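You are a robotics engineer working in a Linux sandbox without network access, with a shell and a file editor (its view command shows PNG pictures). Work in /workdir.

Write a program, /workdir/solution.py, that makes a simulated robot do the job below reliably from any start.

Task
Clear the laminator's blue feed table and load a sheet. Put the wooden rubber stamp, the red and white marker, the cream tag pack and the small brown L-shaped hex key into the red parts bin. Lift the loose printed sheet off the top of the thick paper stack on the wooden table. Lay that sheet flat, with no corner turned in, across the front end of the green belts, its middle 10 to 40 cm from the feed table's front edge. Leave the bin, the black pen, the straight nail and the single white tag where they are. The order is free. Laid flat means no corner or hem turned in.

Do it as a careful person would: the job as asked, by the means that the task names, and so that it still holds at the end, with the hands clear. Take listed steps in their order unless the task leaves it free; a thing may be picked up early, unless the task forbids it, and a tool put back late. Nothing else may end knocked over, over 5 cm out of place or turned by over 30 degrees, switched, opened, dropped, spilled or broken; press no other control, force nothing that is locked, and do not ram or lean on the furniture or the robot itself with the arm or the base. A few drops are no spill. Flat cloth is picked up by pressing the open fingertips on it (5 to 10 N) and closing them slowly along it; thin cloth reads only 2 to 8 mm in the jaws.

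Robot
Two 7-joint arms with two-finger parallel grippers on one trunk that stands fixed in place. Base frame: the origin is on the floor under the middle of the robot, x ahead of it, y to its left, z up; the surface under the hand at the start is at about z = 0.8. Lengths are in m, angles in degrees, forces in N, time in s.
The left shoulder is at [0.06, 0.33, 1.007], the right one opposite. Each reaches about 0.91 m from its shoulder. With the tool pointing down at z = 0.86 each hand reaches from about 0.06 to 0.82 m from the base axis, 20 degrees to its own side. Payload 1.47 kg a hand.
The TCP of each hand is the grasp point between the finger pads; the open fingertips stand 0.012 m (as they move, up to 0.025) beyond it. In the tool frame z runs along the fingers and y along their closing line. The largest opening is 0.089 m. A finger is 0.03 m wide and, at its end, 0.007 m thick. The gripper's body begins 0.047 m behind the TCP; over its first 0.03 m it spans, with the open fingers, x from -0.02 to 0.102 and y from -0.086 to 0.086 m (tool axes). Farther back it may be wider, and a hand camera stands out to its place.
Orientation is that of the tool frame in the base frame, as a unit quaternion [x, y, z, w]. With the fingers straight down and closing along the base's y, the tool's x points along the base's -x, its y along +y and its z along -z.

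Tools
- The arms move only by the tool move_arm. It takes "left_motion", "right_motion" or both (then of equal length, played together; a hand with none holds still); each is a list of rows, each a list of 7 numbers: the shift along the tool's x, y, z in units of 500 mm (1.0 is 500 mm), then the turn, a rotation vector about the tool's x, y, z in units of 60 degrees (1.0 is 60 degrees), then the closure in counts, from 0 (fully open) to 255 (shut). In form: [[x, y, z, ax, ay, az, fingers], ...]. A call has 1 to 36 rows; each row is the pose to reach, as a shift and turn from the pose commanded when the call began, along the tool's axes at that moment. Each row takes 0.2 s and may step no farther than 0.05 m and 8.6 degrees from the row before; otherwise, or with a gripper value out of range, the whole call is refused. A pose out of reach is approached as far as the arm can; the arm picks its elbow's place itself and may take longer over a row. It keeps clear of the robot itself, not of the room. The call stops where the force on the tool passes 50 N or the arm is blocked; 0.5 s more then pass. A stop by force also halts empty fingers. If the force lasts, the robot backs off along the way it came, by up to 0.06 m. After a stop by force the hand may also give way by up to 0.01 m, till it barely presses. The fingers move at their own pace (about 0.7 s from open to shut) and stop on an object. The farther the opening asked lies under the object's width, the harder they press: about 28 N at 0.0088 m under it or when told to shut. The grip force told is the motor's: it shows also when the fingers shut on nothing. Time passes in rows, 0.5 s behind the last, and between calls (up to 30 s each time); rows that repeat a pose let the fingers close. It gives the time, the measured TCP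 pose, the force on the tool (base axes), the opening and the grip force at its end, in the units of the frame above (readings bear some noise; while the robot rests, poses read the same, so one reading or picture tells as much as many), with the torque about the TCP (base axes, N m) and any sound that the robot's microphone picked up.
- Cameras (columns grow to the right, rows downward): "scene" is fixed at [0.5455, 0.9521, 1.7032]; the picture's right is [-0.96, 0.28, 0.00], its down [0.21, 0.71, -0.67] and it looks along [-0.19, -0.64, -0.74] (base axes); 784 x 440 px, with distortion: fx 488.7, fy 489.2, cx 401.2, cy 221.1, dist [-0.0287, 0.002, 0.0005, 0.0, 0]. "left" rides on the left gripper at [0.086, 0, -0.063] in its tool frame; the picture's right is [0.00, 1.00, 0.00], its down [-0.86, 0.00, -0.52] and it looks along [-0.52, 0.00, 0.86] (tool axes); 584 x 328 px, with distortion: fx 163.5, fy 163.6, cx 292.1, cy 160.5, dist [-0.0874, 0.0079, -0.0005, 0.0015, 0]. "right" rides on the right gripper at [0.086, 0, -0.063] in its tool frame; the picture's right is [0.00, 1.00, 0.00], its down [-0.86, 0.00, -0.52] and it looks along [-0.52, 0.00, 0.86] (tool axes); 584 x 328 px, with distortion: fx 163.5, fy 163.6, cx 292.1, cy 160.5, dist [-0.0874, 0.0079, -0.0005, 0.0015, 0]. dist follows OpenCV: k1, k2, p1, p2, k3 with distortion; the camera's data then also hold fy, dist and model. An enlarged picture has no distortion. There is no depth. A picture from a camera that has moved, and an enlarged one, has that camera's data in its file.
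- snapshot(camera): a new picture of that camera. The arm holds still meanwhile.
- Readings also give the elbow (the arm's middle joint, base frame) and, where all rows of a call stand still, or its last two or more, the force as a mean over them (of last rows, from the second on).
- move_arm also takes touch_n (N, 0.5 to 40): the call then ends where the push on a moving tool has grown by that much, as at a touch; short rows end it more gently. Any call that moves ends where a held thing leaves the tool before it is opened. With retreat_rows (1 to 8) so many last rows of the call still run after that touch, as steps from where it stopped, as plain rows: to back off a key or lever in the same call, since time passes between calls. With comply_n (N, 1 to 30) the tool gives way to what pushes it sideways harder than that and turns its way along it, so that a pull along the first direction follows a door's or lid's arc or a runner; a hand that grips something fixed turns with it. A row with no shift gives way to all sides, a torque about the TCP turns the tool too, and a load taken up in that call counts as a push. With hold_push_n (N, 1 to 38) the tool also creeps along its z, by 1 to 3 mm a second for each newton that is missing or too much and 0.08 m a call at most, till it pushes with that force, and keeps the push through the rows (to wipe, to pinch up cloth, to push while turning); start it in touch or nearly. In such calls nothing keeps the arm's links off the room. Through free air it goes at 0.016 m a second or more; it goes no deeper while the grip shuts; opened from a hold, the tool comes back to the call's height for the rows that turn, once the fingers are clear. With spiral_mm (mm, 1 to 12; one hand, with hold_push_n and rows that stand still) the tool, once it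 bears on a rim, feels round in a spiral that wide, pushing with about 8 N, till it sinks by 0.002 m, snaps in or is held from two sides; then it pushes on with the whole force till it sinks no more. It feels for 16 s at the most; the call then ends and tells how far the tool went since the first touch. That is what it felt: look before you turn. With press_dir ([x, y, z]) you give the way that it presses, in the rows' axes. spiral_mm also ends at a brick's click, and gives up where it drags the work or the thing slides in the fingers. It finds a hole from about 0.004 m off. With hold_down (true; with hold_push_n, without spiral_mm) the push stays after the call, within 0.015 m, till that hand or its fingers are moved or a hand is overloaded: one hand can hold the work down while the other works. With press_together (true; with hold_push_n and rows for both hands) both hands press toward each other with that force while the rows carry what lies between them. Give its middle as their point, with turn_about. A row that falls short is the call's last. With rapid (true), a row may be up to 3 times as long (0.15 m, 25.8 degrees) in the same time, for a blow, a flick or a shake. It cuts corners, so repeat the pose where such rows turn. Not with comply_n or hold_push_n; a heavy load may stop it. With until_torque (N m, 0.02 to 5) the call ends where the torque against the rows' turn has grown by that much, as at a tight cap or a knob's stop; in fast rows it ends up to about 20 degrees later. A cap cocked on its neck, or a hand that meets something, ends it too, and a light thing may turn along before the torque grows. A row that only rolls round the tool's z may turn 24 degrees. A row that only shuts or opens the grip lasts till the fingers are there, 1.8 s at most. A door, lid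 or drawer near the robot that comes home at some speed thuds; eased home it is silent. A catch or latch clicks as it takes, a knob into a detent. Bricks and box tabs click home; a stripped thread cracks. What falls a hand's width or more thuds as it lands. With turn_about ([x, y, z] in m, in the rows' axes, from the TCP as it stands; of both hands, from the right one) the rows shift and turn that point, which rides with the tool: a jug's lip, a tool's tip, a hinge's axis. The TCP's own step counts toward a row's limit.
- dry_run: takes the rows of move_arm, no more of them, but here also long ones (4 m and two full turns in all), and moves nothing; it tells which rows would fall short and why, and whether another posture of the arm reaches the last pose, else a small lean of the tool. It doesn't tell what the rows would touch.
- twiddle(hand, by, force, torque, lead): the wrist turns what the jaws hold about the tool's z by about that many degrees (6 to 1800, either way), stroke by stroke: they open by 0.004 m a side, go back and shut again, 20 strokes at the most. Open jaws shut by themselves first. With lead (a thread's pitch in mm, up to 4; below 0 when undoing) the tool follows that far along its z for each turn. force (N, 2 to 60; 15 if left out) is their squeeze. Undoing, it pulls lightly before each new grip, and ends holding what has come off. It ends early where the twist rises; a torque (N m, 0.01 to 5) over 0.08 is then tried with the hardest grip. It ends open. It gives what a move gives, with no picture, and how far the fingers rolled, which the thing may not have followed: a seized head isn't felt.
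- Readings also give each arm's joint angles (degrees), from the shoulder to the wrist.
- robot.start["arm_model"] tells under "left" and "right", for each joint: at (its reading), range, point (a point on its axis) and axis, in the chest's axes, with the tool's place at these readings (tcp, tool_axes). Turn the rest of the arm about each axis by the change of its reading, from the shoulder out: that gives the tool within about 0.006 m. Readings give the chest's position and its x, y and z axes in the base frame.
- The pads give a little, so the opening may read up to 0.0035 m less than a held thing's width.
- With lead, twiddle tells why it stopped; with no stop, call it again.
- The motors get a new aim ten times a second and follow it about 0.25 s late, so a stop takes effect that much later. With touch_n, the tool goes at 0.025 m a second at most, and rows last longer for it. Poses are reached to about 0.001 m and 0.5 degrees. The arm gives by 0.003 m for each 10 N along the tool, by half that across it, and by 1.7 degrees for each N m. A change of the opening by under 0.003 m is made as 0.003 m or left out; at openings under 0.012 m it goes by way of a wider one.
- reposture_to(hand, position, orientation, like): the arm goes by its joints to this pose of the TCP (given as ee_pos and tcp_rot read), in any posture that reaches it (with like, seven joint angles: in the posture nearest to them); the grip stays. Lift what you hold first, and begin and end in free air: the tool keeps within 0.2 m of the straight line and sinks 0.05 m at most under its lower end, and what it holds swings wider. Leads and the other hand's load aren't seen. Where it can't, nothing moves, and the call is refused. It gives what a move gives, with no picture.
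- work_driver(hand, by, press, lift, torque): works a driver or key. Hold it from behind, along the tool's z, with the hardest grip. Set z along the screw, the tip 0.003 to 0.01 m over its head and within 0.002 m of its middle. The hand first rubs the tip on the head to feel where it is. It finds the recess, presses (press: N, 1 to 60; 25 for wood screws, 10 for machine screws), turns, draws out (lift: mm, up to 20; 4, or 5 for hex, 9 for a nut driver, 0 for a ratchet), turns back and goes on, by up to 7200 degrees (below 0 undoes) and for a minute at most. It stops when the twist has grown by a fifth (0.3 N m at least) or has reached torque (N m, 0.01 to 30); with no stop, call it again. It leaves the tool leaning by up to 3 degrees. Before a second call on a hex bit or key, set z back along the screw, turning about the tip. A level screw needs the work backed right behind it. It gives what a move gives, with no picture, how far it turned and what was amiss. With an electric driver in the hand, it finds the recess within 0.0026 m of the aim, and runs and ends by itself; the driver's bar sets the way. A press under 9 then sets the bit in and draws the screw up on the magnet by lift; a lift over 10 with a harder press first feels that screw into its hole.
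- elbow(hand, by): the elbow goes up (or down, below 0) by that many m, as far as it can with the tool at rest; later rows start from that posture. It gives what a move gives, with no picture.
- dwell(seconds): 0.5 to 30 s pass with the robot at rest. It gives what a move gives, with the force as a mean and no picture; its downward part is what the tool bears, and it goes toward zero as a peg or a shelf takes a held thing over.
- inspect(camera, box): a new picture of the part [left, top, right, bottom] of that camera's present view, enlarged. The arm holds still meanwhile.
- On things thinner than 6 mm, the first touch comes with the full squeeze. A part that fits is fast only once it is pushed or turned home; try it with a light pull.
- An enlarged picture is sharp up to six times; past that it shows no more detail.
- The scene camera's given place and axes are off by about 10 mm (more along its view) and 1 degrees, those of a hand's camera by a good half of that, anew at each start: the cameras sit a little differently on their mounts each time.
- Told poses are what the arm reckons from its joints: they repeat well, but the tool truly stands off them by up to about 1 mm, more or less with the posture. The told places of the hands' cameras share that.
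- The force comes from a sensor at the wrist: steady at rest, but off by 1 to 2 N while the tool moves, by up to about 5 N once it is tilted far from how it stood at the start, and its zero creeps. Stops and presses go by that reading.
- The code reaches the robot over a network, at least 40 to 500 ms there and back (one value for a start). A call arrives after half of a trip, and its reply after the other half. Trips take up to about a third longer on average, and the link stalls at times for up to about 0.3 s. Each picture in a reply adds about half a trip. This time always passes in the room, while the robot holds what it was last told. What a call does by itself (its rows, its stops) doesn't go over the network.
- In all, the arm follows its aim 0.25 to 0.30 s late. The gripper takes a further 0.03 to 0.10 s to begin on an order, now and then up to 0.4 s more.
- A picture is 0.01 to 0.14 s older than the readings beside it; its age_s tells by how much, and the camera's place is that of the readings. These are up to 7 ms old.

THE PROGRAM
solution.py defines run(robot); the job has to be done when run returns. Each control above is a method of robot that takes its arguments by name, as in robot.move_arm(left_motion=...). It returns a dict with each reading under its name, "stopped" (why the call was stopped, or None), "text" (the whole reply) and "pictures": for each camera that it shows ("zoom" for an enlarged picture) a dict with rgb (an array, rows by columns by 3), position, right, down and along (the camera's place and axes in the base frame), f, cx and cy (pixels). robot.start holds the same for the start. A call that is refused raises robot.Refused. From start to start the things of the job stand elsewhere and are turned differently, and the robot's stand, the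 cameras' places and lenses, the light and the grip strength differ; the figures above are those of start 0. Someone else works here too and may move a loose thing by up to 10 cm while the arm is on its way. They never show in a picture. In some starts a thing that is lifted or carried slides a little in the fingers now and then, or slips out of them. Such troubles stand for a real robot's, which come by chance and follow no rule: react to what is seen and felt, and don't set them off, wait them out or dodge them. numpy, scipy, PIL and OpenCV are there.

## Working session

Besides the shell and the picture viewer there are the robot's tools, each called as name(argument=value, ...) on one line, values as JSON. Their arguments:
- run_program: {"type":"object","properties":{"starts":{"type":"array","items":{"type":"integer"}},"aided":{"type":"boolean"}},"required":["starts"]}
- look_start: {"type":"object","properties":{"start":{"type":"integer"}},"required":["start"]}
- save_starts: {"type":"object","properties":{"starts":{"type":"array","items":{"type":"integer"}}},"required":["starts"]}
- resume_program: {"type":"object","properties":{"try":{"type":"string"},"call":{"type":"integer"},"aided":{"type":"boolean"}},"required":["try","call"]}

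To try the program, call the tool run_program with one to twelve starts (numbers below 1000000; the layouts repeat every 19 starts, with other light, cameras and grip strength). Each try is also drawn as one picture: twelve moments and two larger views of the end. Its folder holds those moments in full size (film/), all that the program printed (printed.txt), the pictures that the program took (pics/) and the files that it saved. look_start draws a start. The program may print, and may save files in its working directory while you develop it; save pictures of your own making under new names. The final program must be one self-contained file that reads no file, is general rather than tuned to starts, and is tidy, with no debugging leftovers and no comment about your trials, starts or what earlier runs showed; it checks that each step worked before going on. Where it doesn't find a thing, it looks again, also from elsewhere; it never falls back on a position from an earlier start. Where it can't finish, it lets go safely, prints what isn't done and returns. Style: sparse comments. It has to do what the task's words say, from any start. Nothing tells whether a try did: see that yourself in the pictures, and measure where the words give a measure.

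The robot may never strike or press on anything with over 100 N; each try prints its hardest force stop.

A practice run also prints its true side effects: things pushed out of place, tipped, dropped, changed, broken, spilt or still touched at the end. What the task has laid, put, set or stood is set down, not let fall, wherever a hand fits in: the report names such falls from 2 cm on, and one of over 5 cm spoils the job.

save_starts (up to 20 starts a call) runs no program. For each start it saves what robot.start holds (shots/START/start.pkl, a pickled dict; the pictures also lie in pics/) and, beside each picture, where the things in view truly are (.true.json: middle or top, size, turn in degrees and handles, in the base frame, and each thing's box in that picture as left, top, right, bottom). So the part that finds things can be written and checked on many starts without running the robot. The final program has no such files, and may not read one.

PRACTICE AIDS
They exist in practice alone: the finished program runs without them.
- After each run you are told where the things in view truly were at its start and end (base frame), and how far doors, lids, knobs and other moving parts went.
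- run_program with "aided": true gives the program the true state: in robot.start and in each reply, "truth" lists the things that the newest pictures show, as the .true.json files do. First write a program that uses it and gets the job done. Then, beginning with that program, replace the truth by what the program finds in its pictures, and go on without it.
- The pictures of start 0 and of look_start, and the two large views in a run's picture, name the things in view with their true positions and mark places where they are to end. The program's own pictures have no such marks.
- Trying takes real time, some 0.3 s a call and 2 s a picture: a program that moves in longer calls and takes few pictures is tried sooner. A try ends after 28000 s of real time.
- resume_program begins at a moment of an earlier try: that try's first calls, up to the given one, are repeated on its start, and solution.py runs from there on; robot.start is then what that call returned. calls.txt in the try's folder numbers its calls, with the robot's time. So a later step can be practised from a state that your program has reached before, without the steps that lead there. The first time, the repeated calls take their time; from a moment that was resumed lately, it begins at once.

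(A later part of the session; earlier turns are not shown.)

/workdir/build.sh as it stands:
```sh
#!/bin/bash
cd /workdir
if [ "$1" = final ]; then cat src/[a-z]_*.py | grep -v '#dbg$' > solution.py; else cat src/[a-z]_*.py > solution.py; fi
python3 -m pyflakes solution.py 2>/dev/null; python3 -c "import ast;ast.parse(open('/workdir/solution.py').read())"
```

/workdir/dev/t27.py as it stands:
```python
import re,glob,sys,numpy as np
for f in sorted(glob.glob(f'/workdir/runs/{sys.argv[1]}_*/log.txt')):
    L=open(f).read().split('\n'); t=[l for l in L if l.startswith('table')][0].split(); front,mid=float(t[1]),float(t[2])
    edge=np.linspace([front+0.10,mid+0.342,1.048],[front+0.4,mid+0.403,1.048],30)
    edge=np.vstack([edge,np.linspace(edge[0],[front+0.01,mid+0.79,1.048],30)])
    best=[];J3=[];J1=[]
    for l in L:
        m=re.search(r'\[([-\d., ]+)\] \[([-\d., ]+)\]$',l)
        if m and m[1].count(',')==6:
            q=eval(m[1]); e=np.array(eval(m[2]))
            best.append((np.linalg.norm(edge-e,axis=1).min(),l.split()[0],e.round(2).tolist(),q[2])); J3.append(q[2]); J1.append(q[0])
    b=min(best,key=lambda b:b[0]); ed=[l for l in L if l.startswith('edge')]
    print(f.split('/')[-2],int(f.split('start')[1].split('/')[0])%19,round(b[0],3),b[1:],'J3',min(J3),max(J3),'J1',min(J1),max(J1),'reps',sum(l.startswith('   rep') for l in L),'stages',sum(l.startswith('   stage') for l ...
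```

run_program(starts=[185,186,187,188,189,190,191,196,197,202,203,222])

```text
start 185: the program ran to its end; ended at 395 s after 203 calls; force stops 0; side effects: none; picture: runs/035_start185/film.png
truly, at the start (base frame, m): rubber stamp middle [0.492, 0.156, 0.84], turned 6.0 degrees; parts bin middle [0.73, 0.16, 0.864], turned 0.0 degrees; outsize tag pack middle [0.394, 0.22, 0.819], turned 22.0 degrees; marker pen middle [0.548, 0.03, 0.809], turned 1.0 degrees; printed sheet middle [0.395, 0.761, 1.048], its own corners [[0.2, 0.955, 1.048], [0.291, 0.507, 1.048], [0.59, 0.568, 1.048], [0.499, 1.016, 1.048]], 100% lying open; feed belts top [0.44, 0.165, 0.802], turned -90.0 degrees; front belt roller middle [0.254, 0.166, 0.774], turned to 0.0 degrees (shut 0.0, open 360.0)
truly, at the end (base frame, m): rubber stamp middle [0.757, 0.204, 0.846], turned 114.0 degrees; parts bin middle [0.73, 0.16, 0.864], turned 0.0 degrees; outsize tag pack middle [0.722, 0.103, 0.833], turned -2.0 degrees; marker pen middle [0.734, 0.166, 0.817], turned -61.0 degrees; printed sheet middle [0.432, 0.164, 0.802], its own corners [[0.276, 0.39, 0.802], [0.284, -0.067, 0.802], [0.589, -0.062, 0.802], [0.58, 0.395, 0.802]], 100% lying open; feed belts top [0.44, 0.165, 0.802], turned -90.0 degrees; front belt roller middle [0.254, 0.166, 0.774], turned to 0.0 degrees (shut 0.0, open 360.0)
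truly, parts that move: front belt roller turns from 0 (shut) to 360 (open) degrees: 0 at the start, 0 to 0 on the way, 0 at the end; side guide slides from 0 (shut) to 30 (open) mm: 0 at the start, 0 to 0 on the way, 0 at the end; guide clamp screw turns from 0 (shut) to 180 (open) degrees: 0 at the start, 0 to 0 on the way, 0 at the end; conveyor belts slides from 0 (shut) to 500000 (open) mm: 0 at the start, 0 to 0 on the way, 0 at the end; knee stop slides from 0 (shut) to 8 (open) mm: 0 at the start, 0 to 0 on the way, 0 at the end

start 186: the program ran to its end; ended at 407 s after 205 calls; force stops 0; side effects: none; picture: runs/035_start186/film.png
truly, at the start (base frame, m): rubber stamp middle [0.53, 0.07, 0.84], turned -90.0 degrees; parts bin middle [0.73, 0.11, 0.864], turned 0.0 degrees; hex key middle [0.432, 0.107, 0.803], turned -90.0 degrees; outsize tag pack middle [0.32, 0.17, 0.819], turned -90.0 degrees; marker pen middle [0.44, -0.02, 0.809], turned 0.0 degrees; printed sheet middle [0.395, 0.711, 1.048], its own corners [[0.2, 0.905, 1.048], [0.291, 0.457, 1.048], [0.59, 0.518, 1.048], [0.499, 0.966, 1.048]], 100% lying open; feed belts top [0.44, 0.115, 0.802], turned -90.0 degrees; front belt roller middle [0.254, 0.116, 0.774], turned to 0.0 degrees (shut 0.0, open 360.0)
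truly, at the end (base frame, m): rubber stamp middle [0.753, 0.051, 0.844], turned -121.0 degrees; parts bin middle [0.73, 0.11, 0.864], turned 0.0 degrees; outsize tag pack middle [0.713, 0.116, 0.835], turned 143.0 degrees; marker pen middle [0.752, 0.114, 0.817], turned -121.0 degrees; printed sheet middle [0.433, 0.113, 0.802], its own corners [[0.278, 0.34, 0.802], [0.284, -0.117, 0.802], [0.589, -0.114, 0.802], [0.583, 0.343, 0.802]], 100% lying open; feed belts top [0.44, 0.115, 0.802], turned -90.0 degrees; front belt roller middle [0.254, 0.116, 0.774], turned to 0.0 degrees (shut 0.0, open 360.0)
truly, parts that move: front belt roller turns from 0 (shut) to 360 (open) degrees: 0 at the start, 0 to 0 on the way, 0 at the end; side guide slides from 0 (shut) to 30 (open) mm: 0 at the start, 0 to 0 on the way, 0 at the end; guide clamp screw turns from 0 (shut) to 180 (open) degrees: 0 at the start, 0 to 0 on the way, 0 at the end; knee stop slides from 0 (shut) to 8 (open) mm: 0 at the start, 0 to 0 on the way, 0 at the end; conveyor belts slides from 0 (shut) to 500000 (open) mm: 0 at the start, 0 to 0 on the way, 0 at the end

start 187: the program ran to its end; ended at 422 s after 228 calls; force stops 0; side effects: none; picture: runs/035_start187/film.png
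truly, at the start (base frame, m): rubber stamp middle [0.53, 0.12, 0.84], turned -90.0 degrees; parts bin middle [0.73, 0.16, 0.864], turned 0.0 degrees; hex key middle [0.432, 0.157, 0.803], turned -90.0 degrees; outsize tag pack middle [0.32, 0.22, 0.819], turned -90.0 degrees; marker pen middle [0.44, 0.03, 0.809], turned 0.0 degrees; printed sheet middle [0.395, 0.761, 1.048], its own corners [[0.2, 0.955, 1.048], [0.291, 0.507, 1.048], [0.59, 0.568, 1.048], [0.499, 1.016, 1.048]], 100% lying open; feed belts top [0.44, 0.165, 0.802], turned -90.0 degrees; front belt roller middle [0.254, 0.166, 0.774], turned to 0.0 degrees (shut 0.0, open 360.0)
truly, at the end (base frame, m): rubber stamp middle [0.708, 0.146, 0.853], turned 0.0 degrees; parts bin middle [0.73, 0.16, 0.864], turned 0.0 degrees; hex key middle [0.723, 0.201, 0.807], turned 159.0 degrees; outsize tag pack middle [0.729, 0.108, 0.834], turned -2.0 degrees; marker pen middle [0.734, 0.169, 0.817], turned -57.0 degrees; printed sheet middle [0.436, 0.164, 0.802], its own corners [[0.284, 0.393, 0.802], [0.284, -0.064, 0.802], [0.589, -0.064, 0.802], [0.589, 0.393, 0.802]], 100% lying open; feed belts top [0.44, 0.165, 0.802], turned -90.0 degrees; front belt roller middle [0.254, 0.166, 0.774], turned to 0.0 degrees (shut 0.0, open 360.0)
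truly, parts that move: front belt roller turns from 0 (shut) to 360 (open) degrees: 0 at the start, 0 to 0 on the way, 0 at the end; side guide slides from 0 (shut) to 30 (open) mm: 0 at the start, 0 to 0 on the way, 0 at the end; guide clamp screw turns from 0 (shut) to 180 (open) degrees: 0 at the start, 0 to 0 on the way, 0 at the end; knee stop slides from 0 (shut) to 8 (open) mm: 0 at the start, 0 to 0 on the way, 0 at the end; conveyor belts slides from 0 (shut) to 500000 (open) mm: 0 at the start, 0 to 0 on the way, 0 at the end

start 188: the program ran to its end; ended at 321 s after 181 calls; force stops 0; side effects: none; picture: runs/035_start188/film.png
truly, at the start (base frame, m): rubber stamp middle [0.425, 0.182, 0.84], turned -6.0 degrees; parts bin middle [0.73, 0.11, 0.864], turned 0.0 degrees; hex key middle [0.432, 0.016, 0.803], turned 179.0 degrees; outsize tag pack middle [0.47, 0.276, 0.819], turned 170.0 degrees; marker pen middle [0.354, -0.059, 0.809], turned 4.0 degrees; printed sheet middle [0.395, 0.711, 1.048], its own corners [[0.2, 0.905, 1.048], [0.291, 0.457, 1.048], [0.59, 0.518, 1.048], [0.499, 0.966, 1.048]], 100% lying open; feed belts top [0.44, 0.115, 0.802], turned -90.0 degrees; front belt roller middle [0.254, 0.116, 0.774], turned to 0.0 degrees (shut 0.0, open 360.0)
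truly, at the end (base frame, m): rubber stamp middle [0.714, 0.043, 0.844], turned -14.0 degrees; parts bin middle [0.73, 0.11, 0.864], turned 0.0 degrees; hex key middle [0.753, 0.137, 0.814], turned 180.0 degrees; outsize tag pack middle [0.725, 0.096, 0.837], turned -179.0 degrees; marker pen middle [0.741, 0.118, 0.816], turned 118.0 degrees; printed sheet middle [0.441, 0.113, 0.802], its own corners [[0.297, 0.347, 0.802], [0.279, -0.109, 0.802], [0.584, -0.121, 0.802], [0.602, 0.336, 0.802]], 100% lying open; feed belts top [0.44, 0.115, 0.802], turned -90.0 degrees; front belt roller middle [0.254, 0.116, 0.774], turned to 0.0 degrees (shut 0.0, open 360.0)
truly, parts that move: front belt roller turns from 0 (shut) to 360 (open) degrees: 0 at the start, 0 to 0 on the way, 0 at the end; side guide slides from 0 (shut) to 30 (open) mm: 0 at the start, 0 to 0 on the way, 0 at the end; guide clamp screw turns from 0 (shut) to 180 (open) degrees: 0 at the start, 0 to 0 on the way, 0 at the end; knee stop slides from 0 (shut) to 8 (open) mm: 0 at the start, 0 to 0 on the way, 0 at the end; conveyor belts slides from 0 (shut) to 500000 (open) mm: 0 at the start, 0 to 0 on the way, 0 at the end

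start 189: the program ran to its end; ended at 327 s after 181 calls; force stops 0; side effects: none; picture: runs/035_start189/film.png
truly, at the start (base frame, m): rubber stamp middle [0.53, 0.07, 0.84], turned -90.0 degrees; parts bin middle [0.73, 0.11, 0.864], turned 0.0 degrees; hex key middle [0.432, 0.107, 0.803], turned -90.0 degrees; outsize tag pack middle [0.32, 0.17, 0.819], turned -90.0 degrees; marker pen middle [0.44, -0.02, 0.809], turned 0.0 degrees; printed sheet middle [0.395, 0.711, 1.048], its own corners [[0.2, 0.905, 1.048], [0.291, 0.457, 1.048], [0.59, 0.518, 1.048], [0.499, 0.966, 1.048]], 100% lying open; feed belts top [0.44, 0.115, 0.802], turned -90.0 degrees; front belt roller middle [0.254, 0.116, 0.774], turned to 0.0 degrees (shut 0.0, open 360.0)
truly, at the end (base frame, m): rubber stamp middle [0.715, 0.042, 0.844], turned 178.0 degrees; parts bin middle [0.73, 0.11, 0.864], turned 0.0 degrees; outsize tag pack middle [0.723, 0.099, 0.836], turned -180.0 degrees; marker pen middle [0.739, 0.124, 0.816], turned 120.0 degrees; printed sheet middle [0.432, 0.114, 0.802], its own corners [[0.275, 0.339, 0.802], [0.285, -0.118, 0.802], [0.59, -0.111, 0.802], [0.579, 0.346, 0.802]], 100% lying open; feed belts top [0.44, 0.115, 0.802], turned -90.0 degrees; front belt roller middle [0.254, 0.116, 0.774], turned to 0.0 degrees (shut 0.0, open 360.0)
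truly, parts that move: front belt roller turns from 0 (shut) to 360 (open) degrees: 0 at the start, 0 to 0 on the way, 0 at the end; side guide slides from 0 (shut) to 30 (open) mm: 0 at the start, 0 to 0 on the way, 0 at the end; guide clamp screw turns from 0 (shut) to 180 (open) degrees: 0 at the start, 0 to 0 on the way, 0 at the end; knee stop slides from 0 (shut) to 8 (open) mm: 0 at the start, 0 to 0 on the way, 0 at the end; conveyor belts slides from 0 (shut) to 500000 (open) mm: 0 at the start, 0 to 0 on the way, 0 at the end

start 190: the program ran to its end; ended at 380 s after 193 calls; force stops 0; side effects: none; picture: runs/035_start190/film.png
truly, at the start (base frame, m): rubber stamp middle [0.51, -0.108, 0.84], turned -102.0 degrees; parts bin middle [0.73, 0.11, 0.864], turned 0.0 degrees; hex key middle [0.545, 0.225, 0.803], turned 74.0 degrees; outsize tag pack middle [0.335, -0.037, 0.819], turned -83.0 degrees; marker pen middle [0.44, -0.02, 0.809], turned 0.0 degrees; printed sheet middle [0.395, 0.711, 1.048], its own corners [[0.2, 0.905, 1.048], [0.291, 0.457, 1.048], [0.59, 0.518, 1.048], [0.499, 0.966, 1.048]], 100% lying open; feed belts top [0.44, 0.115, 0.802], turned -90.0 degrees; front belt roller middle [0.254, 0.116, 0.774], turned to 0.0 degrees (shut 0.0, open 360.0); guide clamp screw middle [0.5, 0.488, 0.859], turned to 0.0 degrees (shut 0.0, open 180.0)
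truly, at the end (base frame, m): rubber stamp middle [0.763, 0.147, 0.846], turned -64.0 degrees; parts bin middle [0.73, 0.11, 0.864], turned 0.0 degrees; hex key middle [0.754, 0.127, 0.807], turned -13.0 degrees; outsize tag pack middle [0.742, 0.057, 0.825], turned -50.0 degrees; marker pen middle [0.737, 0.12, 0.814], turned 130.0 degrees; printed sheet middle [0.429, 0.115, 0.802], its own corners [[0.271, 0.341, 0.802], [0.282, -0.116, 0.802], [0.586, -0.11, 0.802], [0.576, 0.347, 0.802]], 100% lying open; feed belts top [0.44, 0.115, 0.802], turned -90.0 degrees; front belt roller middle [0.254, 0.116, 0.774], turned to 0.0 degrees (shut 0.0, open 360.0)
truly, parts that move: front belt roller turns from 0 (shut) to 360 (open) degrees: 0 at the start, 0 to 0 on the way, 0 at the end; guide clamp screw turns from 0 (shut) to 180 (open) degrees: 0 at the start, 0 to 0 on the way, 0 at the end; side guide slides from 0 (shut) to 30 (open) mm: 0 at the start, 0 to 0 on the way, 0 at the end; conveyor belts slides from 0 (shut) to 500000 (open) mm: 0 at the start, 0 to 0 on the way, 0 at the end

start 191: the program ran to its end; ended at 329 s after 181 calls; force stops 0; side effects: none; picture: runs/035_start191/film.png
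truly, at the start (base frame, m): rubber stamp middle [0.5, 0.326, 0.84], turned -81.0 degrees; parts bin middle [0.73, 0.21, 0.864], turned 0.0 degrees; hex key middle [0.587, 0.32, 0.803], turned -29.0 degrees; outsize tag pack middle [0.322, 0.209, 0.819], turned -11.0 degrees; marker pen middle [0.468, 0.05, 0.809], turned 161.0 degrees; printed sheet middle [0.395, 0.811, 1.048], its own corners [[0.2, 1.005, 1.048], [0.291, 0.557, 1.048], [0.59, 0.618, 1.048], [0.499, 1.066, 1.048]], 100% lying open; feed belts top [0.44, 0.215, 0.802], turned -90.0 degrees; front belt roller middle [0.254, 0.216, 0.774], turned to 0.0 degrees (shut 0.0, open 360.0)
truly, at the end (base frame, m): rubber stamp middle [0.755, 0.256, 0.846], turned -61.0 degrees; parts bin middle [0.73, 0.21, 0.864], turned 0.0 degrees; hex key middle [0.756, 0.227, 0.807], turned 106.0 degrees; outsize tag pack middle [0.727, 0.158, 0.834], turned -1.0 degrees; marker pen middle [0.732, 0.219, 0.815], turned 120.0 degrees; printed sheet middle [0.441, 0.214, 0.802], its own corners [[0.295, 0.447, 0.802], [0.281, -0.01, 0.802], [0.586, -0.019, 0.802], [0.6, 0.438, 0.802]], 100% lying open; feed belts top [0.44, 0.215, 0.802], turned -90.0 degrees; front belt roller middle [0.254, 0.216, 0.774], turned to 0.0 degrees (shut 0.0, open 360.0)
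truly, parts that move: front belt roller turns from 0 (shut) to 360 (open) degrees: 0 at the start, 0 to 0 on the way, 0 at the end; side guide slides from 0 (shut) to 30 (open) mm: 0 at the start, 0 to 0 on the way, 0 at the end; guide clamp screw turns from 0 (shut) to 180 (open) degrees: 0 at the start, 0 to 0 on the way, 0 at the end; knee stop slides from 0 (shut) to 8 (open) mm: 0 at the start, 0 to 0 on the way, 0 at the end; conveyor belts slides from 0 (shut) to 500000 (open) mm: 0 at the start, 0 to 0 on the way, 0 at the end

start 196: the program ran to its end; ended at 332 s after 181 calls; force stops 0; side effects: none; picture: runs/035_start196/film.png
truly, at the start (base frame, m): rubber stamp middle [0.53, 0.12, 0.84], turned -90.0 degrees; parts bin middle [0.73, 0.16, 0.864], turned 0.0 degrees; hex key middle [0.432, 0.158, 0.803], turned -90.0 degrees; outsize tag pack middle [0.32, 0.22, 0.819], turned -90.0 degrees; marker pen middle [0.44, 0.03, 0.809], turned 0.0 degrees; printed sheet middle [0.395, 0.761, 1.048], its own corners [[0.2, 0.955, 1.048], [0.291, 0.507, 1.048], [0.59, 0.568, 1.048], [0.499, 1.016, 1.048]], 100% lying open; feed belts top [0.44, 0.165, 0.802], turned -90.0 degrees; front belt roller middle [0.254, 0.166, 0.774], turned to 0.0 degrees (shut 0.0, open 360.0)
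truly, at the end (base frame, m): rubber stamp middle [0.752, 0.209, 0.846], turned -53.0 degrees; parts bin middle [0.73, 0.16, 0.864], turned 0.0 degrees; outsize tag pack middle [0.729, 0.12, 0.823], turned -42.0 degrees; marker pen middle [0.706, 0.209, 0.816], turned -55.0 degrees; printed sheet middle [0.434, 0.164, 0.802], its own corners [[0.281, 0.392, 0.802], [0.282, -0.065, 0.802], [0.587, -0.064, 0.802], [0.586, 0.393, 0.802]], 100% lying open; feed belts top [0.44, 0.165, 0.802], turned -90.0 degrees; front belt roller middle [0.254, 0.166, 0.774], turned to 0.0 degrees (shut 0.0, open 360.0)
truly, parts that move: front belt roller turns from 0 (shut) to 360 (open) degrees: 0 at the start, 0 to 0 on the way, 0 at the end; side guide slides from 0 (shut) to 30 (open) mm: 0 at the start, 0 to 0 on the way, 0 at the end; guide clamp screw turns from 0 (shut) to 180 (open) degrees: 0 at the start, 0 to 0 on the way, 0 at the end; knee stop slides from 0 (shut) to 8 (open) mm: 0 at the start, 0 to 0 on the way, 0 at the end; conveyor belts slides from 0 (shut) to 500000 (open) mm: 0 at the start, 0 to 0 on the way, 0 at the end

start 197: the program ran to its end; ended at 324 s after 177 calls; force stops 0; side effects: none; picture: runs/035_start197/film.png
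truly, at the start (base frame, m): rubber stamp middle [0.545, 0.161, 0.84], turned 123.0 degrees; parts bin middle [0.73, 0.11, 0.864], turned 0.0 degrees; hex key middle [0.362, 0.023, 0.803], turned 131.0 degrees; outsize tag pack middle [0.433, 0.321, 0.819], turned 9.0 degrees; marker pen middle [0.447, 0.181, 0.809], turned 3.0 degrees; printed sheet middle [0.395, 0.711, 1.048], its own corners [[0.2, 0.905, 1.048], [0.291, 0.457, 1.048], [0.59, 0.518, 1.048], [0.499, 0.966, 1.048]], 100% lying open; feed belts top [0.44, 0.115, 0.802], turned -90.0 degrees; guide clamp screw middle [0.5, 0.488, 0.859], turned to 0.0 degrees (shut 0.0, open 180.0); front belt roller middle [0.254, 0.116, 0.774], turned to 0.0 degrees (shut 0.0, open 360.0); printed sheet bundle middle [0.394, 0.741, 1.032], turned -79.0 degrees; printed sheet bundle middle [0.395, 0.741, 1.009], turned -78.0 degrees; blank tag middle [0.486, 0.411, 0.8], its own corners [[0.434, 0.421, 0.8], [0.443, 0.38, 0.8], [0.539, 0.401, 0.8], [0.53, 0.442, 0.8]], 100% lying open; printed sheet bundle middle [0.396, 0.741, 0.987], turned -79.0 degrees
truly, at the end (base frame, m): rubber stamp middle [0.723, 0.057, 0.844], turned 117.0 degrees; parts bin middle [0.73, 0.11, 0.864], turned 0.0 degrees; outsize tag pack middle [0.748, 0.134, 0.833], turned 15.0 degrees; marker pen middle [0.722, 0.105, 0.814], turned -55.0 degrees; printed sheet middle [0.438, 0.114, 0.802], its own corners [[0.289, 0.344, 0.802], [0.282, -0.113, 0.802], [0.587, -0.117, 0.802], [0.594, 0.34, 0.802]], 100% lying open; feed belts top [0.44, 0.115, 0.802], turned -90.0 degrees; front belt roller middle [0.254, 0.116, 0.774], turned to 0.0 degrees (shut 0.0, open 360.0)
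truly, parts that move: guide clamp screw turns from 0 (shut) to 180 (open) degrees: 0 at the start, 0 to 0 on the way, 0 at the end; front belt roller turns from 0 (shut) to 360 (open) degrees: 0 at the start, 0 to 0 on the way, 0 at the end; side guide slides from 0 (shut) to 30 (open) mm: 0 at the start, 0 to 0 on the way, 0 at the end; knee stop slides from 0 (shut) to 8 (open) mm: 0 at the start, 0 to 0 on the way, 0 at the end; conveyor belts slides from 0 (shut) to 500000 (open) mm: 0 at the start, 0 to 0 on the way, 0 at the end

start 202: the program ran to its end; ended at 331 s after 179 calls; force stops 0; side effects: none; picture: runs/035_start202/film.png
truly, at the start (base frame, m): rubber stamp middle [0.608, 0.113, 0.84], turned 77.0 degrees; parts bin middle [0.73, 0.11, 0.864], turned 0.0 degrees; hex key middle [0.385, -0.059, 0.803], turned -31.0 degrees; outsize tag pack middle [0.428, 0.187, 0.819], turned -124.0 degrees; marker pen middle [0.531, -0.029, 0.809], turned 7.0 degrees; printed sheet middle [0.395, 0.711, 1.048], its own corners [[0.2, 0.905, 1.048], [0.291, 0.457, 1.048], [0.59, 0.518, 1.048], [0.499, 0.966, 1.048]], 100% lying open; feed belts top [0.44, 0.115, 0.802], turned -90.0 degrees
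truly, at the end (base frame, m): rubber stamp middle [0.753, 0.165, 0.846], turned 123.0 degrees; parts bin middle [0.73, 0.11, 0.864], turned 0.0 degrees; outsize tag pack middle [0.719, 0.098, 0.836], turned -178.0 degrees; marker pen middle [0.734, 0.115, 0.815], turned 118.0 degrees; printed sheet middle [0.437, 0.117, 0.802], its own corners [[0.284, 0.345, 0.802], [0.284, -0.112, 0.802], [0.589, -0.112, 0.802], [0.589, 0.345, 0.802]], 100% lying open; feed belts top [0.44, 0.115, 0.802], turned -90.0 degrees; front belt roller middle [0.254, 0.116, 0.774], turned to 0.0 degrees (shut 0.0, open 360.0)
truly, parts that move: front belt roller turns from 0 (shut) to 360 (open) degrees: 0 at the start, 0 to 0 on the way, 0 at the end; side guide slides from 0 (shut) to 30 (open) mm: 0 at the start, 0 to 0 on the way, 0 at the end; guide clamp screw turns from 0 (shut) to 180 (open) degrees: 0 at the start, 0 to 0 on the way, 0 at the end; knee stop slides from 0 (shut) to 8 (open) mm: 0 at the start, 0 to 0 on the way, 0 at the end; conveyor belts slides from 0 (shut) to 500000 (open) mm: 0 at the start, 0 to 0 on the way, -0 at the end

start 203: the program ran to its end; ended at 319 s after 177 calls; force stops 0; side effects: none; picture: runs/035_start203/film.png
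truly, at the start (base frame, m): rubber stamp middle [0.522, 0.218, 0.84], turned 151.0 degrees; parts bin middle [0.78, 0.06, 0.864], turned 0.0 degrees; hex key middle [0.363, 0.067, 0.803], turned -172.0 degrees; outsize tag pack middle [0.493, 0.125, 0.819], turned -165.0 degrees; marker pen middle [0.555, -0.089, 0.809], turned -27.0 degrees; printed sheet middle [0.445, 0.661, 1.048], its own corners [[0.25, 0.855, 1.048], [0.341, 0.407, 1.048], [0.64, 0.468, 1.048], [0.549, 0.916, 1.048]], 100% lying open; feed belts top [0.49, 0.065, 0.802], turned -90.0 degrees; front belt roller middle [0.304, 0.066, 0.774], turned to 0.0 degrees (shut 0.0, open 360.0); guide clamp screw middle [0.55, 0.438, 0.859], turned to 0.0 degrees (shut 0.0, open 180.0)
truly, at the end (base frame, m): rubber stamp middle [0.768, 0.006, 0.844], turned 118.0 degrees; parts bin middle [0.78, 0.06, 0.864], turned 0.0 degrees; outsize tag pack middle [0.789, 0.063, 0.834], turned 130.0 degrees; marker pen middle [0.826, 0.039, 0.816], turned -96.0 degrees; printed sheet middle [0.426, 0.064, 0.802], its own corners [[0.276, 0.295, 0.802], [0.271, -0.162, 0.802], [0.576, -0.166, 0.802], [0.581, 0.291, 0.802]], 100% lying open; feed belts top [0.49, 0.065, 0.802], turned -90.0 degrees; front belt roller middle [0.304, 0.066, 0.774], turned to 0.0 degrees (shut 0.0, open 360.0)
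truly, parts that move: front belt roller turns from 0 (shut) to 360 (open) degrees: 0 at the start, 0 to 0 on the way, 0 at the end; guide clamp screw turns from 0 (shut) to 180 (open) degrees: 0 at the start, 0 to 0 on the way, 0 at the end; side guide slides from 0 (shut) to 30 (open) mm: 0 at the start, 0 to 0 on the way, 0 at the end; conveyor belts slides from 0 (shut) to 500000 (open) mm: 0 at the start, 0 to 0 on the way, 0 at the end

start 222: the program ran to its end; ended at 312 s after 173 calls; force stops 0; side effects: none; picture: runs/035_start222/film.png
truly, at the start (base frame, m): rubber stamp middle [0.522, 0.218, 0.84], turned 151.0 degrees; parts bin middle [0.78, 0.06, 0.864], turned 0.0 degrees; hex key middle [0.363, 0.067, 0.803], turned -172.0 degrees; outsize tag pack middle [0.493, 0.125, 0.819], turned -165.0 degrees; marker pen middle [0.555, -0.089, 0.809], turned -27.0 degrees; printed sheet middle [0.445, 0.661, 1.048], its own corners [[0.25, 0.855, 1.048], [0.341, 0.407, 1.048], [0.64, 0.468, 1.048], [0.549, 0.916, 1.048]], 100% lying open; feed belts top [0.49, 0.065, 0.802], turned -90.0 degrees; front belt roller middle [0.304, 0.066, 0.774], turned to 0.0 degrees (shut 0.0, open 360.0)
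truly, at the end (base frame, m): rubber stamp middle [0.765, 0.01, 0.844], turned 114.0 degrees; parts bin middle [0.78, 0.06, 0.864], turned 0.0 degrees; outsize tag pack middle [0.787, 0.066, 0.825], turned 118.0 degrees; marker pen middle [0.836, 0.048, 0.817], turned -87.0 degrees; printed sheet middle [0.423, 0.065, 0.802], its own corners [[0.278, 0.298, 0.802], [0.264, -0.158, 0.802], [0.568, -0.168, 0.802], [0.582, 0.289, 0.802]], 100% lying open; feed belts top [0.49, 0.065, 0.802], turned -90.0 degrees; front belt roller middle [0.304, 0.066, 0.774], turned to 0.0 degrees (shut 0.0, open 360.0)
truly, parts that move: front belt roller turns from 0 (shut) to 360 (open) degrees: 0 at the start, 0 to 0 on the way, 0 at the end; side guide slides from 0 (shut) to 30 (open) mm: 0 at the start, 0 to 0 on the way, 0 at the end; guide clamp screw turns from 0 (shut) to 180 (open) degrees: 0 at the start, 0 to 0 on the way, 0 at the end; conveyor belts slides from 0 (shut) to 500000 (open) mm: 0 at the start, 0 to 0 on the way, 0 at the end
```

```bash
cd /workdir && cat dev/sm.sh && dev/sm.sh 035 2>&1 | cut -c1-220 | head -120
```

```text
#!/bin/bash
# short summary of the logs of a run index
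for d in /workdir/runs/$1_*; do echo "== $(basename $d)"; grep -E "Trying|Stopped|Not done|Done|short|blocked|refused|Error|50 N|left the tool" $d/log.txt | cut -c1-${2:-170}; done
== 035_start185
Done.
== 035_start186
Trying again: the marker was missed.
Done.
== 035_start187
   stop left stopped in row 4 (left hand): the held thing left the tool; the commanded pose is now the  [0.4368, 0.0308, 0.943] [-0.3, -0.3, -0.1] 0.0
Trying again: the marker slipped out.
Trying again: the fingers met something beside the marker.
Done.
== 035_start188
Done.
== 035_start189
Done.
== 035_start190
Done.
== 035_start191
Done.
== 035_start196
Done.
== 035_start197
Done.
== 035_start202
Done.
== 035_start203
Done.
== 035_start222
Done.
```

```bash
cd /workdir && python3 dev/t27.py 035; wc -l src/*.py solution.py; ls runs | tail -15
```

```text
035_start185 14 0.252 ('stage', [0.3, 0.3, 1.18], 5.7) J3 -57.0 18.9 J1 -10.3 75.6 reps 17 stages 69 [  0.4404   0.5381   1.0455 101.6115]
035_start186 15 0.226 ('put', [0.31, 0.26, 1.16], -0.5) J3 -36.2 13.6 J1 -0.3 68.6 reps 16 stages 74 [  0.4414   0.4878   1.0452 101.5237]
035_start187 16 0.254 ('put', [0.3, 0.28, 1.17], 1.7) J3 -40.3 19.4 J1 -9.6 62.6 reps 19 stages 81 [  0.442    0.5374   1.0464 101.2059]
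035_start188 17 0.232 ('rep', [0.3, 0.26, 1.16], -9.4) J3 -35.6 18.6 J1 -0.6 68.7 reps 15 stages 63 [  0.442    0.487    1.0482 101.3099]
035_start189 18 0.236 ('put', [0.3, 0.26, 1.17], -0.9) J3 -36.0 14.0 J1 -0.2 67.7 reps 16 stages 62 [  0.4419   0.4858   1.0461 101.3099]
035_start190 0 0.227 ('stage', [0.3, 0.27, 1.17], 6.6) J3 -36.4 12.2 J1 -0.7 73.5 reps 15 stages 69 [  0.4405   0.487    1.0473 101.5138]
035_start191 1 0.279 ('stage', [0.27, 0.34, 1.22], 14.9) J3 -45.9 14.9 J1 -18.2 60.2 reps 14 stages 64 [  0.443    0.5867   1.0479 101.1951]
035_start196 6 0.262 ('put', [0.3, 0.28, 1.17], -4.0) J3 -40.4 18.7 J1 -9.8 65.6 reps 16 stages 62 [  0.4423   0.5377   1.0472 101.4755]
035_start197 7 0.227 ('put', [0.31, 0.26, 1.16], -3.0) J3 -36.2 15.0 J1 -20.3 67.2 reps 16 stages 58 [  0.442    0.4874   1.0457 101.489 ]
035_start202 12 0.234 ('put', [0.3, 0.25, 1.16], -4.5) J3 -36.0 13.2 J1 -0.4 65.5 reps 13 stages 62 [  0.4418   0.486    1.0461 101.4528]
035_start203 13 0.167 ('put', [0.33, 0.26, 1.12], 5.5) J3 -28.5 16.7 J1 12.3 53.4 reps 15 stages 60 [  0.4922   0.4372   1.0465 101.3099]
035_start222 13 0.165 ('put', [0.33, 0.26, 1.12], 5.7) J3 -29.4 15.4 J1 14.5 57.5 reps 11 stages 60 [  0.4924   0.4361   1.0452 101.4271]
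    43 src/a_head.py
   109 src/b_arm.py
   149 src/c_view.py
   327 src/d_see.py
    43 src/d_sheet.py
   211 src/e_plan.py
    99 src/f_job.py
   280 src/g_clear.py
   135 src/h_load.py
    13 src/z_run.py
  1409 solution.py
  2818 total
034_start22
034_start25
034_start32
035_start185
035_start186
035_start187
035_start188
035_start189
035_start190
035_start191
035_start196
035_start197
035_start202
035_start203
035_start222
```

```bash
cd /workdir && ./build.sh final && wc -l solution.py && sed -n 1,320p solution.py
```

```text
1380 solution.py
"""Clears the laminator's feed table into the parts bin and lays the loose sheet across the belts."""
from dataclasses import dataclass

import cv2
import numpy as np
from scipy import ndimage as ndi
from scipy.optimize import differential_evolution, least_squares, minimize
from scipy.spatial.transform import Rotation as Rot
from scipy.stats import theilslopes

TABLE = 0.801
UP = np.array([0.0, 0.0, 1.0])
SHOULDER = {"left": np.array([0.06, 0.33, 1.007]), "right": np.array([0.06, -0.33, 1.007])}
OPEN = 0.089


class Trouble(Exception):
    """A step that cannot be carried out."""


def turn(axes, *degrees):
    angles = np.stack(np.broadcast_arrays(*degrees), -1)
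    matrices = Rot.from_euler(axes, angles.reshape(-1, len(axes)), degrees=True).as_matrix()
    return matrices.reshape(*angles.shape[:-1], 3, 3)


def wrap(angle, period=360.0):
    return (angle + period / 2) % period - period / 2


def facing(yaw, pitch=0.0):
    """Tool axes with the fingers down and the camera on the side `yaw`; pitch raises the camera."""
    return turn("ZXY", yaw, 180.0, pitch)


def heading(vector):
    return np.degrees(np.arctan2(vector[..., 1], vector[..., 0]))


def line(a, b, spacing=0.007):
    return np.linspace(a, b, int(np.linalg.norm(np.subtract(a, b)) / spacing) + 2)


# ---------------------------------------------------------------- arms

ELBOW = -10.0       # third joint's angle that keeps the elbow up and a little inward, clear of the paper stack


class Arm:
    """Moves one hand to poses given in the base frame."""

    def __init__(self, robot, side):
        self.robot, self.side = robot, side
        self.reply = robot.start
        self.width = OPEN
        self.p, self.R = self.measured()

    def read(self, name):
        return self.reply[f"{self.side}_{name}"]

    def measured(self):
        return np.array(self.read("ee_pos")), Rot.from_quat(self.read("tcp_rot")).as_matrix()

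    def settle(self, p, R):
        """Takes (p, R) as the commanded pose if the hand got there, else the measured pose."""
        q, S = self.measured()
        miss, twist = np.linalg.norm(q - p), np.degrees(Rot.from_matrix(R.T @ S).magnitude())
        stopped = self.reply["stopped"]
        self.p, self.R = (q, S) if stopped or miss > 0.003 or twist > 1.5 else (p, R)
        return not stopped and miss < 0.008 and twist < 3

    def rows(self, poses):
        count = int(np.clip(round(255 * (1 - self.width / OPEN)), 0, 255))
        return [[*(self.R.T @ (p - self.p) / 0.5).tolist(),
                 *(Rot.from_matrix(self.R.T @ R).as_rotvec(degrees=True) / 60).tolist(), count] for p, R in poses]

    def play(self, poses, **options):
        for i in range(0, len(poses), 36):
            part = poses[i:i + 36]
            self.reply = self.robot.move_arm(**{f"{self.side}_motion": self.rows(part)}, **options)
            if not self.settle(*part[-1]):
                return False
        return True

    def steps(self, start, end, step):
        """Poses along a straight line; the wrist rolls the way round that keeps off its limit."""
        (p0, R0), (p1, R1) = start, end
        swing = 0.0
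        if max(R0[2, 2], R1[2, 2]) < -0.6:
            out = [heading(p - SHOULDER[self.side]) for p in (p0, p1)]
            yaw = [o + wrap(heading(R[:, 0]) - o) for o, R in zip(out, (R0, R1))]
            swing = yaw[1] - yaw[0] if Rot.from_matrix(R0.T @ R1).magnitude() > 0.6 else 0.0
        rest = Rot.from_matrix(R0.T @ turn("Z", -swing) @ R1).as_rotvec()
        angle = abs(swing) + np.degrees(np.linalg.norm(rest))
        n = int(max(np.linalg.norm(p1 - p0) / step, angle / min(8.0, 250 * step + 1))) + 1
        return [(p0 + (p1 - p0) * k, turn("Z", swing * k) @ R0 @ Rot.from_rotvec(rest * k).as_matrix())
                for k in np.arange(1, n + 1) / n]

    def follow(self, waypoints, step=0.04, **options):
        poses = [(self.p, self.R)]
        for p, R in waypoints:
            poses += self.steps(poses[-1], (np.asarray(p, float), R), step)
        return self.play(poses[1:] + poses[-1:], **options)

    def move(self, p, R=None, step=0.04, **options):
        return self.follow([(p, self.R if R is None else R)], step, **options)

    def grip(self, width, **options):
        self.width = width
        self.play([(self.p, self.R)] * 6, **options)

    def posture(self, p, R):
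        """Joint angles that reach a pose with the elbow up."""
        model, now = self.robot.start["arm_model"][self.side], np.array(self.read("joint angles"))
        chest = np.array(self.robot.start["chest position"])

        def misfit(angles):
            tcp, axes = np.array(model["tcp"]), np.transpose(model["tool_axes"])
            spins = Rot.from_rotvec((angles - model["at"])[:, None] * model["axis"], degrees=True).as_matrix()
            for spin, point in zip(spins[::-1], model["point"][::-1]):
                tcp, axes = point + spin @ (tcp - point), spin @ axes
            return np.r_[1000 * (chest + tcp - p), 300 * (axes - R).ravel(), angles[2] - ELBOW, 0.2 * (angles - now)[4]]

        outward = heading(p - SHOULDER[self.side])
        guess = [-outward, 0, ELBOW, 100, 0, 60, wrap(heading(R[:, 0]) - outward)]
        return least_squares(misfit, guess).x.tolist()

    def reposture(self, p, R, like=None):
        p = np.asarray(p, float)
        try:
            self.reply = self.robot.reposture_to(hand=self.side, position=p.tolist(), like=like or self.posture(p, R),
                                                 orientation=Rot.from_matrix(R).as_quat().tolist())
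        except self.robot.Refused:
            return self.move(p, R)
        return self.settle(p, R)

    def travel(self, p, R, step=0.04):
        """Moves through free air in stages. The elbow drifts as the wrist rolls, so it is set right after each."""
        poses = self.steps((self.p, self.R), (np.asarray(p, float), R), step)
        for stage in np.array_split(range(len(poses)), (len(poses) + 7) // 8):
            if not self.play([poses[k] for k in (*stage, stage[-1])]):
                return False
            if abs(self.read("joint angles")[2] - ELBOW) > 14 and not self.reposture(self.p, self.R):
                return False
        return True


# ---------------------------------------------------------------- shapes

def block(x, y, z):
    return np.array([(a, b, c) for a in x for b in y for c in z], float)


def rod(start, end, radius):
    angle = np.linspace(0, 2 * np.pi, 12, endpoint=False)[:, None]
    axis = np.subtract(end, start) / np.linalg.norm(np.subtract(end, start))
    ring = radius * (np.cos(angle) * np.array([0, 1, 0]) + np.sin(angle) * np.cross(axis, [0, 1, 0]))
    return np.vstack([ring + start, ring + end])


def ball(centre, radius):
    k = np.arange(80) + 0.5
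    z, angle = 1 - k / 40, 2.39996 * k
    return centre + radius * np.c_[np.sqrt(1 - z * z) * np.cos(angle), np.sqrt(1 - z * z) * np.sin(angle), z]


def placed(points, pose):
    """Points of a thing at pose (x, y, z, turn)."""
    return points @ turn("Z", pose[3]).T + pose[:3]


def path(*corners, spacing=0.008):
    return np.vstack([line(a, b, spacing)[:-1] for a, b in zip(corners, corners[1:])] + [corners[-1]])


def fingertip(width):
    """How far the fingertips stand beyond the TCP at an opening."""
    return np.sqrt(0.055 ** 2 - (width / 2 - 0.009) ** 2) - 0.03


def hand_parts(width):
    """Points on the hand's edges in tool axes: both pads, both linkages, the body, then what lies out of view."""
    y, z = width / 2, fingertip(width)
    swing = np.arcsin((y - 0.009) / 0.055) + 0.485
    knee = np.array([0.009, 0.035 + 0.056 * np.sin(swing), 0.056 * np.cos(swing) - 0.091])
    root = (0.016, y + 0.014, z - 0.04)
    pad = path((0.016, y, z - 0.02), (0.016, y, z), (0.016, y + 0.007, z), (0.016, y + 0.013, z - 0.009), root)
    link = path((0.016, y, z - 0.04), root, knee + [0.003, -0.004, 0.005], knee, (0.009, 0.045, -0.075))
    body = path((0.024, 0.0, -0.047), (0.022, 0.048, -0.048), (0.028, 0.049, -0.08), spacing=0.012)
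    wrist = path((0.03, 0.049, -0.095), (0.036, 0.04, -0.15), (0.035, 0.035, -0.3), spacing=0.02)
    back = path((-0.03, 0.02, -0.08), (-0.058, 0.02, -0.08), (-0.058, 0.02, -0.12), spacing=0.012)
    camera = path((0.035, 0.006, -0.108), (0.075, 0.014, -0.072), (0.097, 0.014, -0.058), (0.11, 0.014, -0.08))

    def mirrored(points, axis):
        return np.vstack([points, points * (1 - 2 * np.eye(3)[axis])])

    fingers = [mirrored(part, 0) * [1, side, 1] for part in (pad, link) for side in (1, -1)]
    return fingers + [mirrored(part, 1) for part in (mirrored(body, 0), np.vstack([mirrored(wrist, 0), back, camera]))]


# ---------------------------------------------------------------- pictures

class View:
    """A picture with its camera; `mount` is the camera's shift and turn from its told place."""

    def __init__(self, picture, mount=np.zeros(6)):
        self.rgb = picture["rgb"]
        self.h, self.w = self.rgb.shape[:2]
        self.focal = np.array([picture["f"], picture.get("fy", picture["f"])])
        self.centre = np.array([picture["cx"], picture["cy"]])
        self.dist = np.array(picture.get("dist", np.zeros(5)), float)
        axes = np.c_[picture["right"], picture["down"], picture["along"]]
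        self.told = np.array(picture["position"], float), Rot.from_matrix(axes).as_matrix()
        self.hand = []
        self.correct(mount)

    def correct(self, mount):
        p, R = self.told
        self.p, self.R = p + R @ mount[:3], R @ Rot.from_rotvec(mount[3:6]).as_matrix()

    def project(self, points):
        d = (np.asarray(points, float) - self.p) @ self.R
        depth = np.maximum(d[..., 2], 1e-3)
        x, y = (d[..., 0] / depth).clip(-9, 9), (d[..., 1] / depth).clip(-9, 9)
        k1, k2, p1, p2, _ = self.dist
        r2 = x * x + y * y
        gain = np.maximum(1 + k1 * r2 + k2 * r2 * r2, 0.6)
        u = x * gain + 2 * p1 * x * y + p2 * (r2 + 2 * x * x)
        v = y * gain + 2 * p2 * x * y + p1 * (r2 + 2 * y * y)
        return (np.stack([u, v], -1) * self.focal + self.centre).clip(-9000, 9000)

    def rays(self, pixels):
        flat = ((np.asarray(pixels, float) - self.centre) / self.focal).reshape(-1, 1, 2)
        flat = cv2.undistortPointsIter(flat, np.eye(3), self.dist, None, None, (3, 30, 1e-8)).reshape(-1, 2)
        return np.c_[flat, np.ones(len(flat))]

    def on_plane(self, pixels, z):
        d = self.rays(pixels) @ self.R.T
        return self.p + d * (z - self.p[2]) / np.minimum(d[:, 2:], -1e-3)

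    def overhead(self, image, xs, ys, z):
        """The image as seen from above on the plane z: rows run along x, columns along y."""
        uv = self.project(np.stack(np.broadcast_arrays(xs[:, None], ys, z), -1)).astype(np.float32)
        return cv2.remap(image.astype(np.float32), uv[..., 0], uv[..., 1], cv2.INTER_LINEAR)

    def box(self, points):
        uv = self.project(points).reshape(-1, 2)
        size = np.array([self.w - 1, self.h - 1])
        low = uv.min(0).clip(0, size - 20)
        return np.r_[low, uv.max(0).clip(low + 20, size)].tolist()

    def outline(self, pieces):
        """Mask of convex pieces, as (window of the picture, mask within it)."""
        if self.dist.any():
            pieces = [np.linspace(p[:, None], p, 7).reshape(-1, 3) if len(p) <= 8 else p for p in pieces]
        polygons = [self.project(piece) for piece in pieces]
        every, size = np.vstack(polygons), [self.w - 1, self.h - 1]
        low = np.floor(every.min(0)).clip(0, size).astype(int)
        high = np.ceil(every.max(0)).clip(0, size).astype(int) + 1
        mask = np.zeros((high - low)[::-1], np.uint8)
        for polygon in polygons:
            cv2.fillConvexPoly(mask, cv2.convexHull(np.round((polygon - low) * 16).astype(np.int32)), 1, cv2.LINE_8, 4)
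        return np.s_[low[1]:high[1], low[0]:high[0]], mask.astype(bool)

    def cover(self, pieces, margin):
        """Mask of convex pieces, grown by an angle in radians."""
        mask = np.zeros((self.h, self.w), np.uint8)
        if len(pieces):
            window, part = self.outline(pieces)
            mask[window] = part
        return cv2.dilate(mask, np.ones((2 * int(margin * self.focal[0] + 1) + 1,) * 2, np.uint8)).astype(bool)


class Eye:
    """The camera on a hand."""

    def __init__(self, arm):
        self.arm, self.mount, self.white = arm, np.zeros(6), np.ones(3, np.float32)
        self.lens = View(arm.robot.start["pictures"][arm.side])
        p, R = self.lens.told
        self.seat = arm.R.T @ (p - arm.p), arm.R.T @ R

    def look(self, points=None):
        """The whole view, or an enlarged part that holds the points."""
        arm = self.arm
        if points is None:
            picture = arm.robot.snapshot(camera=arm.side)["pictures"][arm.side]
        else:
            self.lens.told = arm.p + arm.R @ self.seat[0], arm.R @ self.seat[1]
            self.lens.correct(self.mount)
            picture = arm.robot.inspect(camera=arm.side, box=self.lens.box(points))["pictures"]["zoom"]
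        view = View(picture, self.mount)
        view.hand = [part @ arm.R.T + arm.p for part in hand_parts(arm.read("opening"))[:5]]
        return view


def labelled(wood, warm):
    """The wood together with the label that it frames."""
    frame = ndi.binary_closing(warm, iterations=2)
    holes, count = ndi.label(ndi.binary_fill_holes(frame) & ~frame)
    grown = ndi.grey_dilation(holes, 9) * (warm | (holes > 0))
    wooden = np.bincount(grown[wood], minlength=count + 1) > 0.3 * np.bincount(grown[warm], minlength=count + 1)
    return wood | wooden[grown] & (grown > 0)


def colours(view, white):
    """Stores with a view its colour classes, given the colour of the bare table top."""
    rgb = cv2.GaussianBlur(view.rgb.astype(np.float32), (0, 0), 0.8) / white + 2
    R, G, B = np.moveaxis(rgb, -1, 0)
    r, b = R / G, B / G
    level = np.percentile(G, 90)
    red = ((r > 1.6) & (b > 0.7) | (r > 2.4)) & (R > 26)
    view.balanced, view.hidden = rgb, view.cover(view.hand, 0.02)
    view.classes = {
        "red": red,
        "wood": (r > 1.13) & (b < 0.73) & (R > 30) & ~red,
        "cream": (r > 0.95) & (r < 1.17) & (b > 0.7) & (b < 0.925) & (G > 0.5 * level),
        "white": (r > 0.88) & (r < 1.25) & (b > 0.925) & (b < 1.2) & (G > 0.4 * level),
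    }
    view.classes["wood"] = labelled(view.classes["wood"], r > 1.13) & ~red
```

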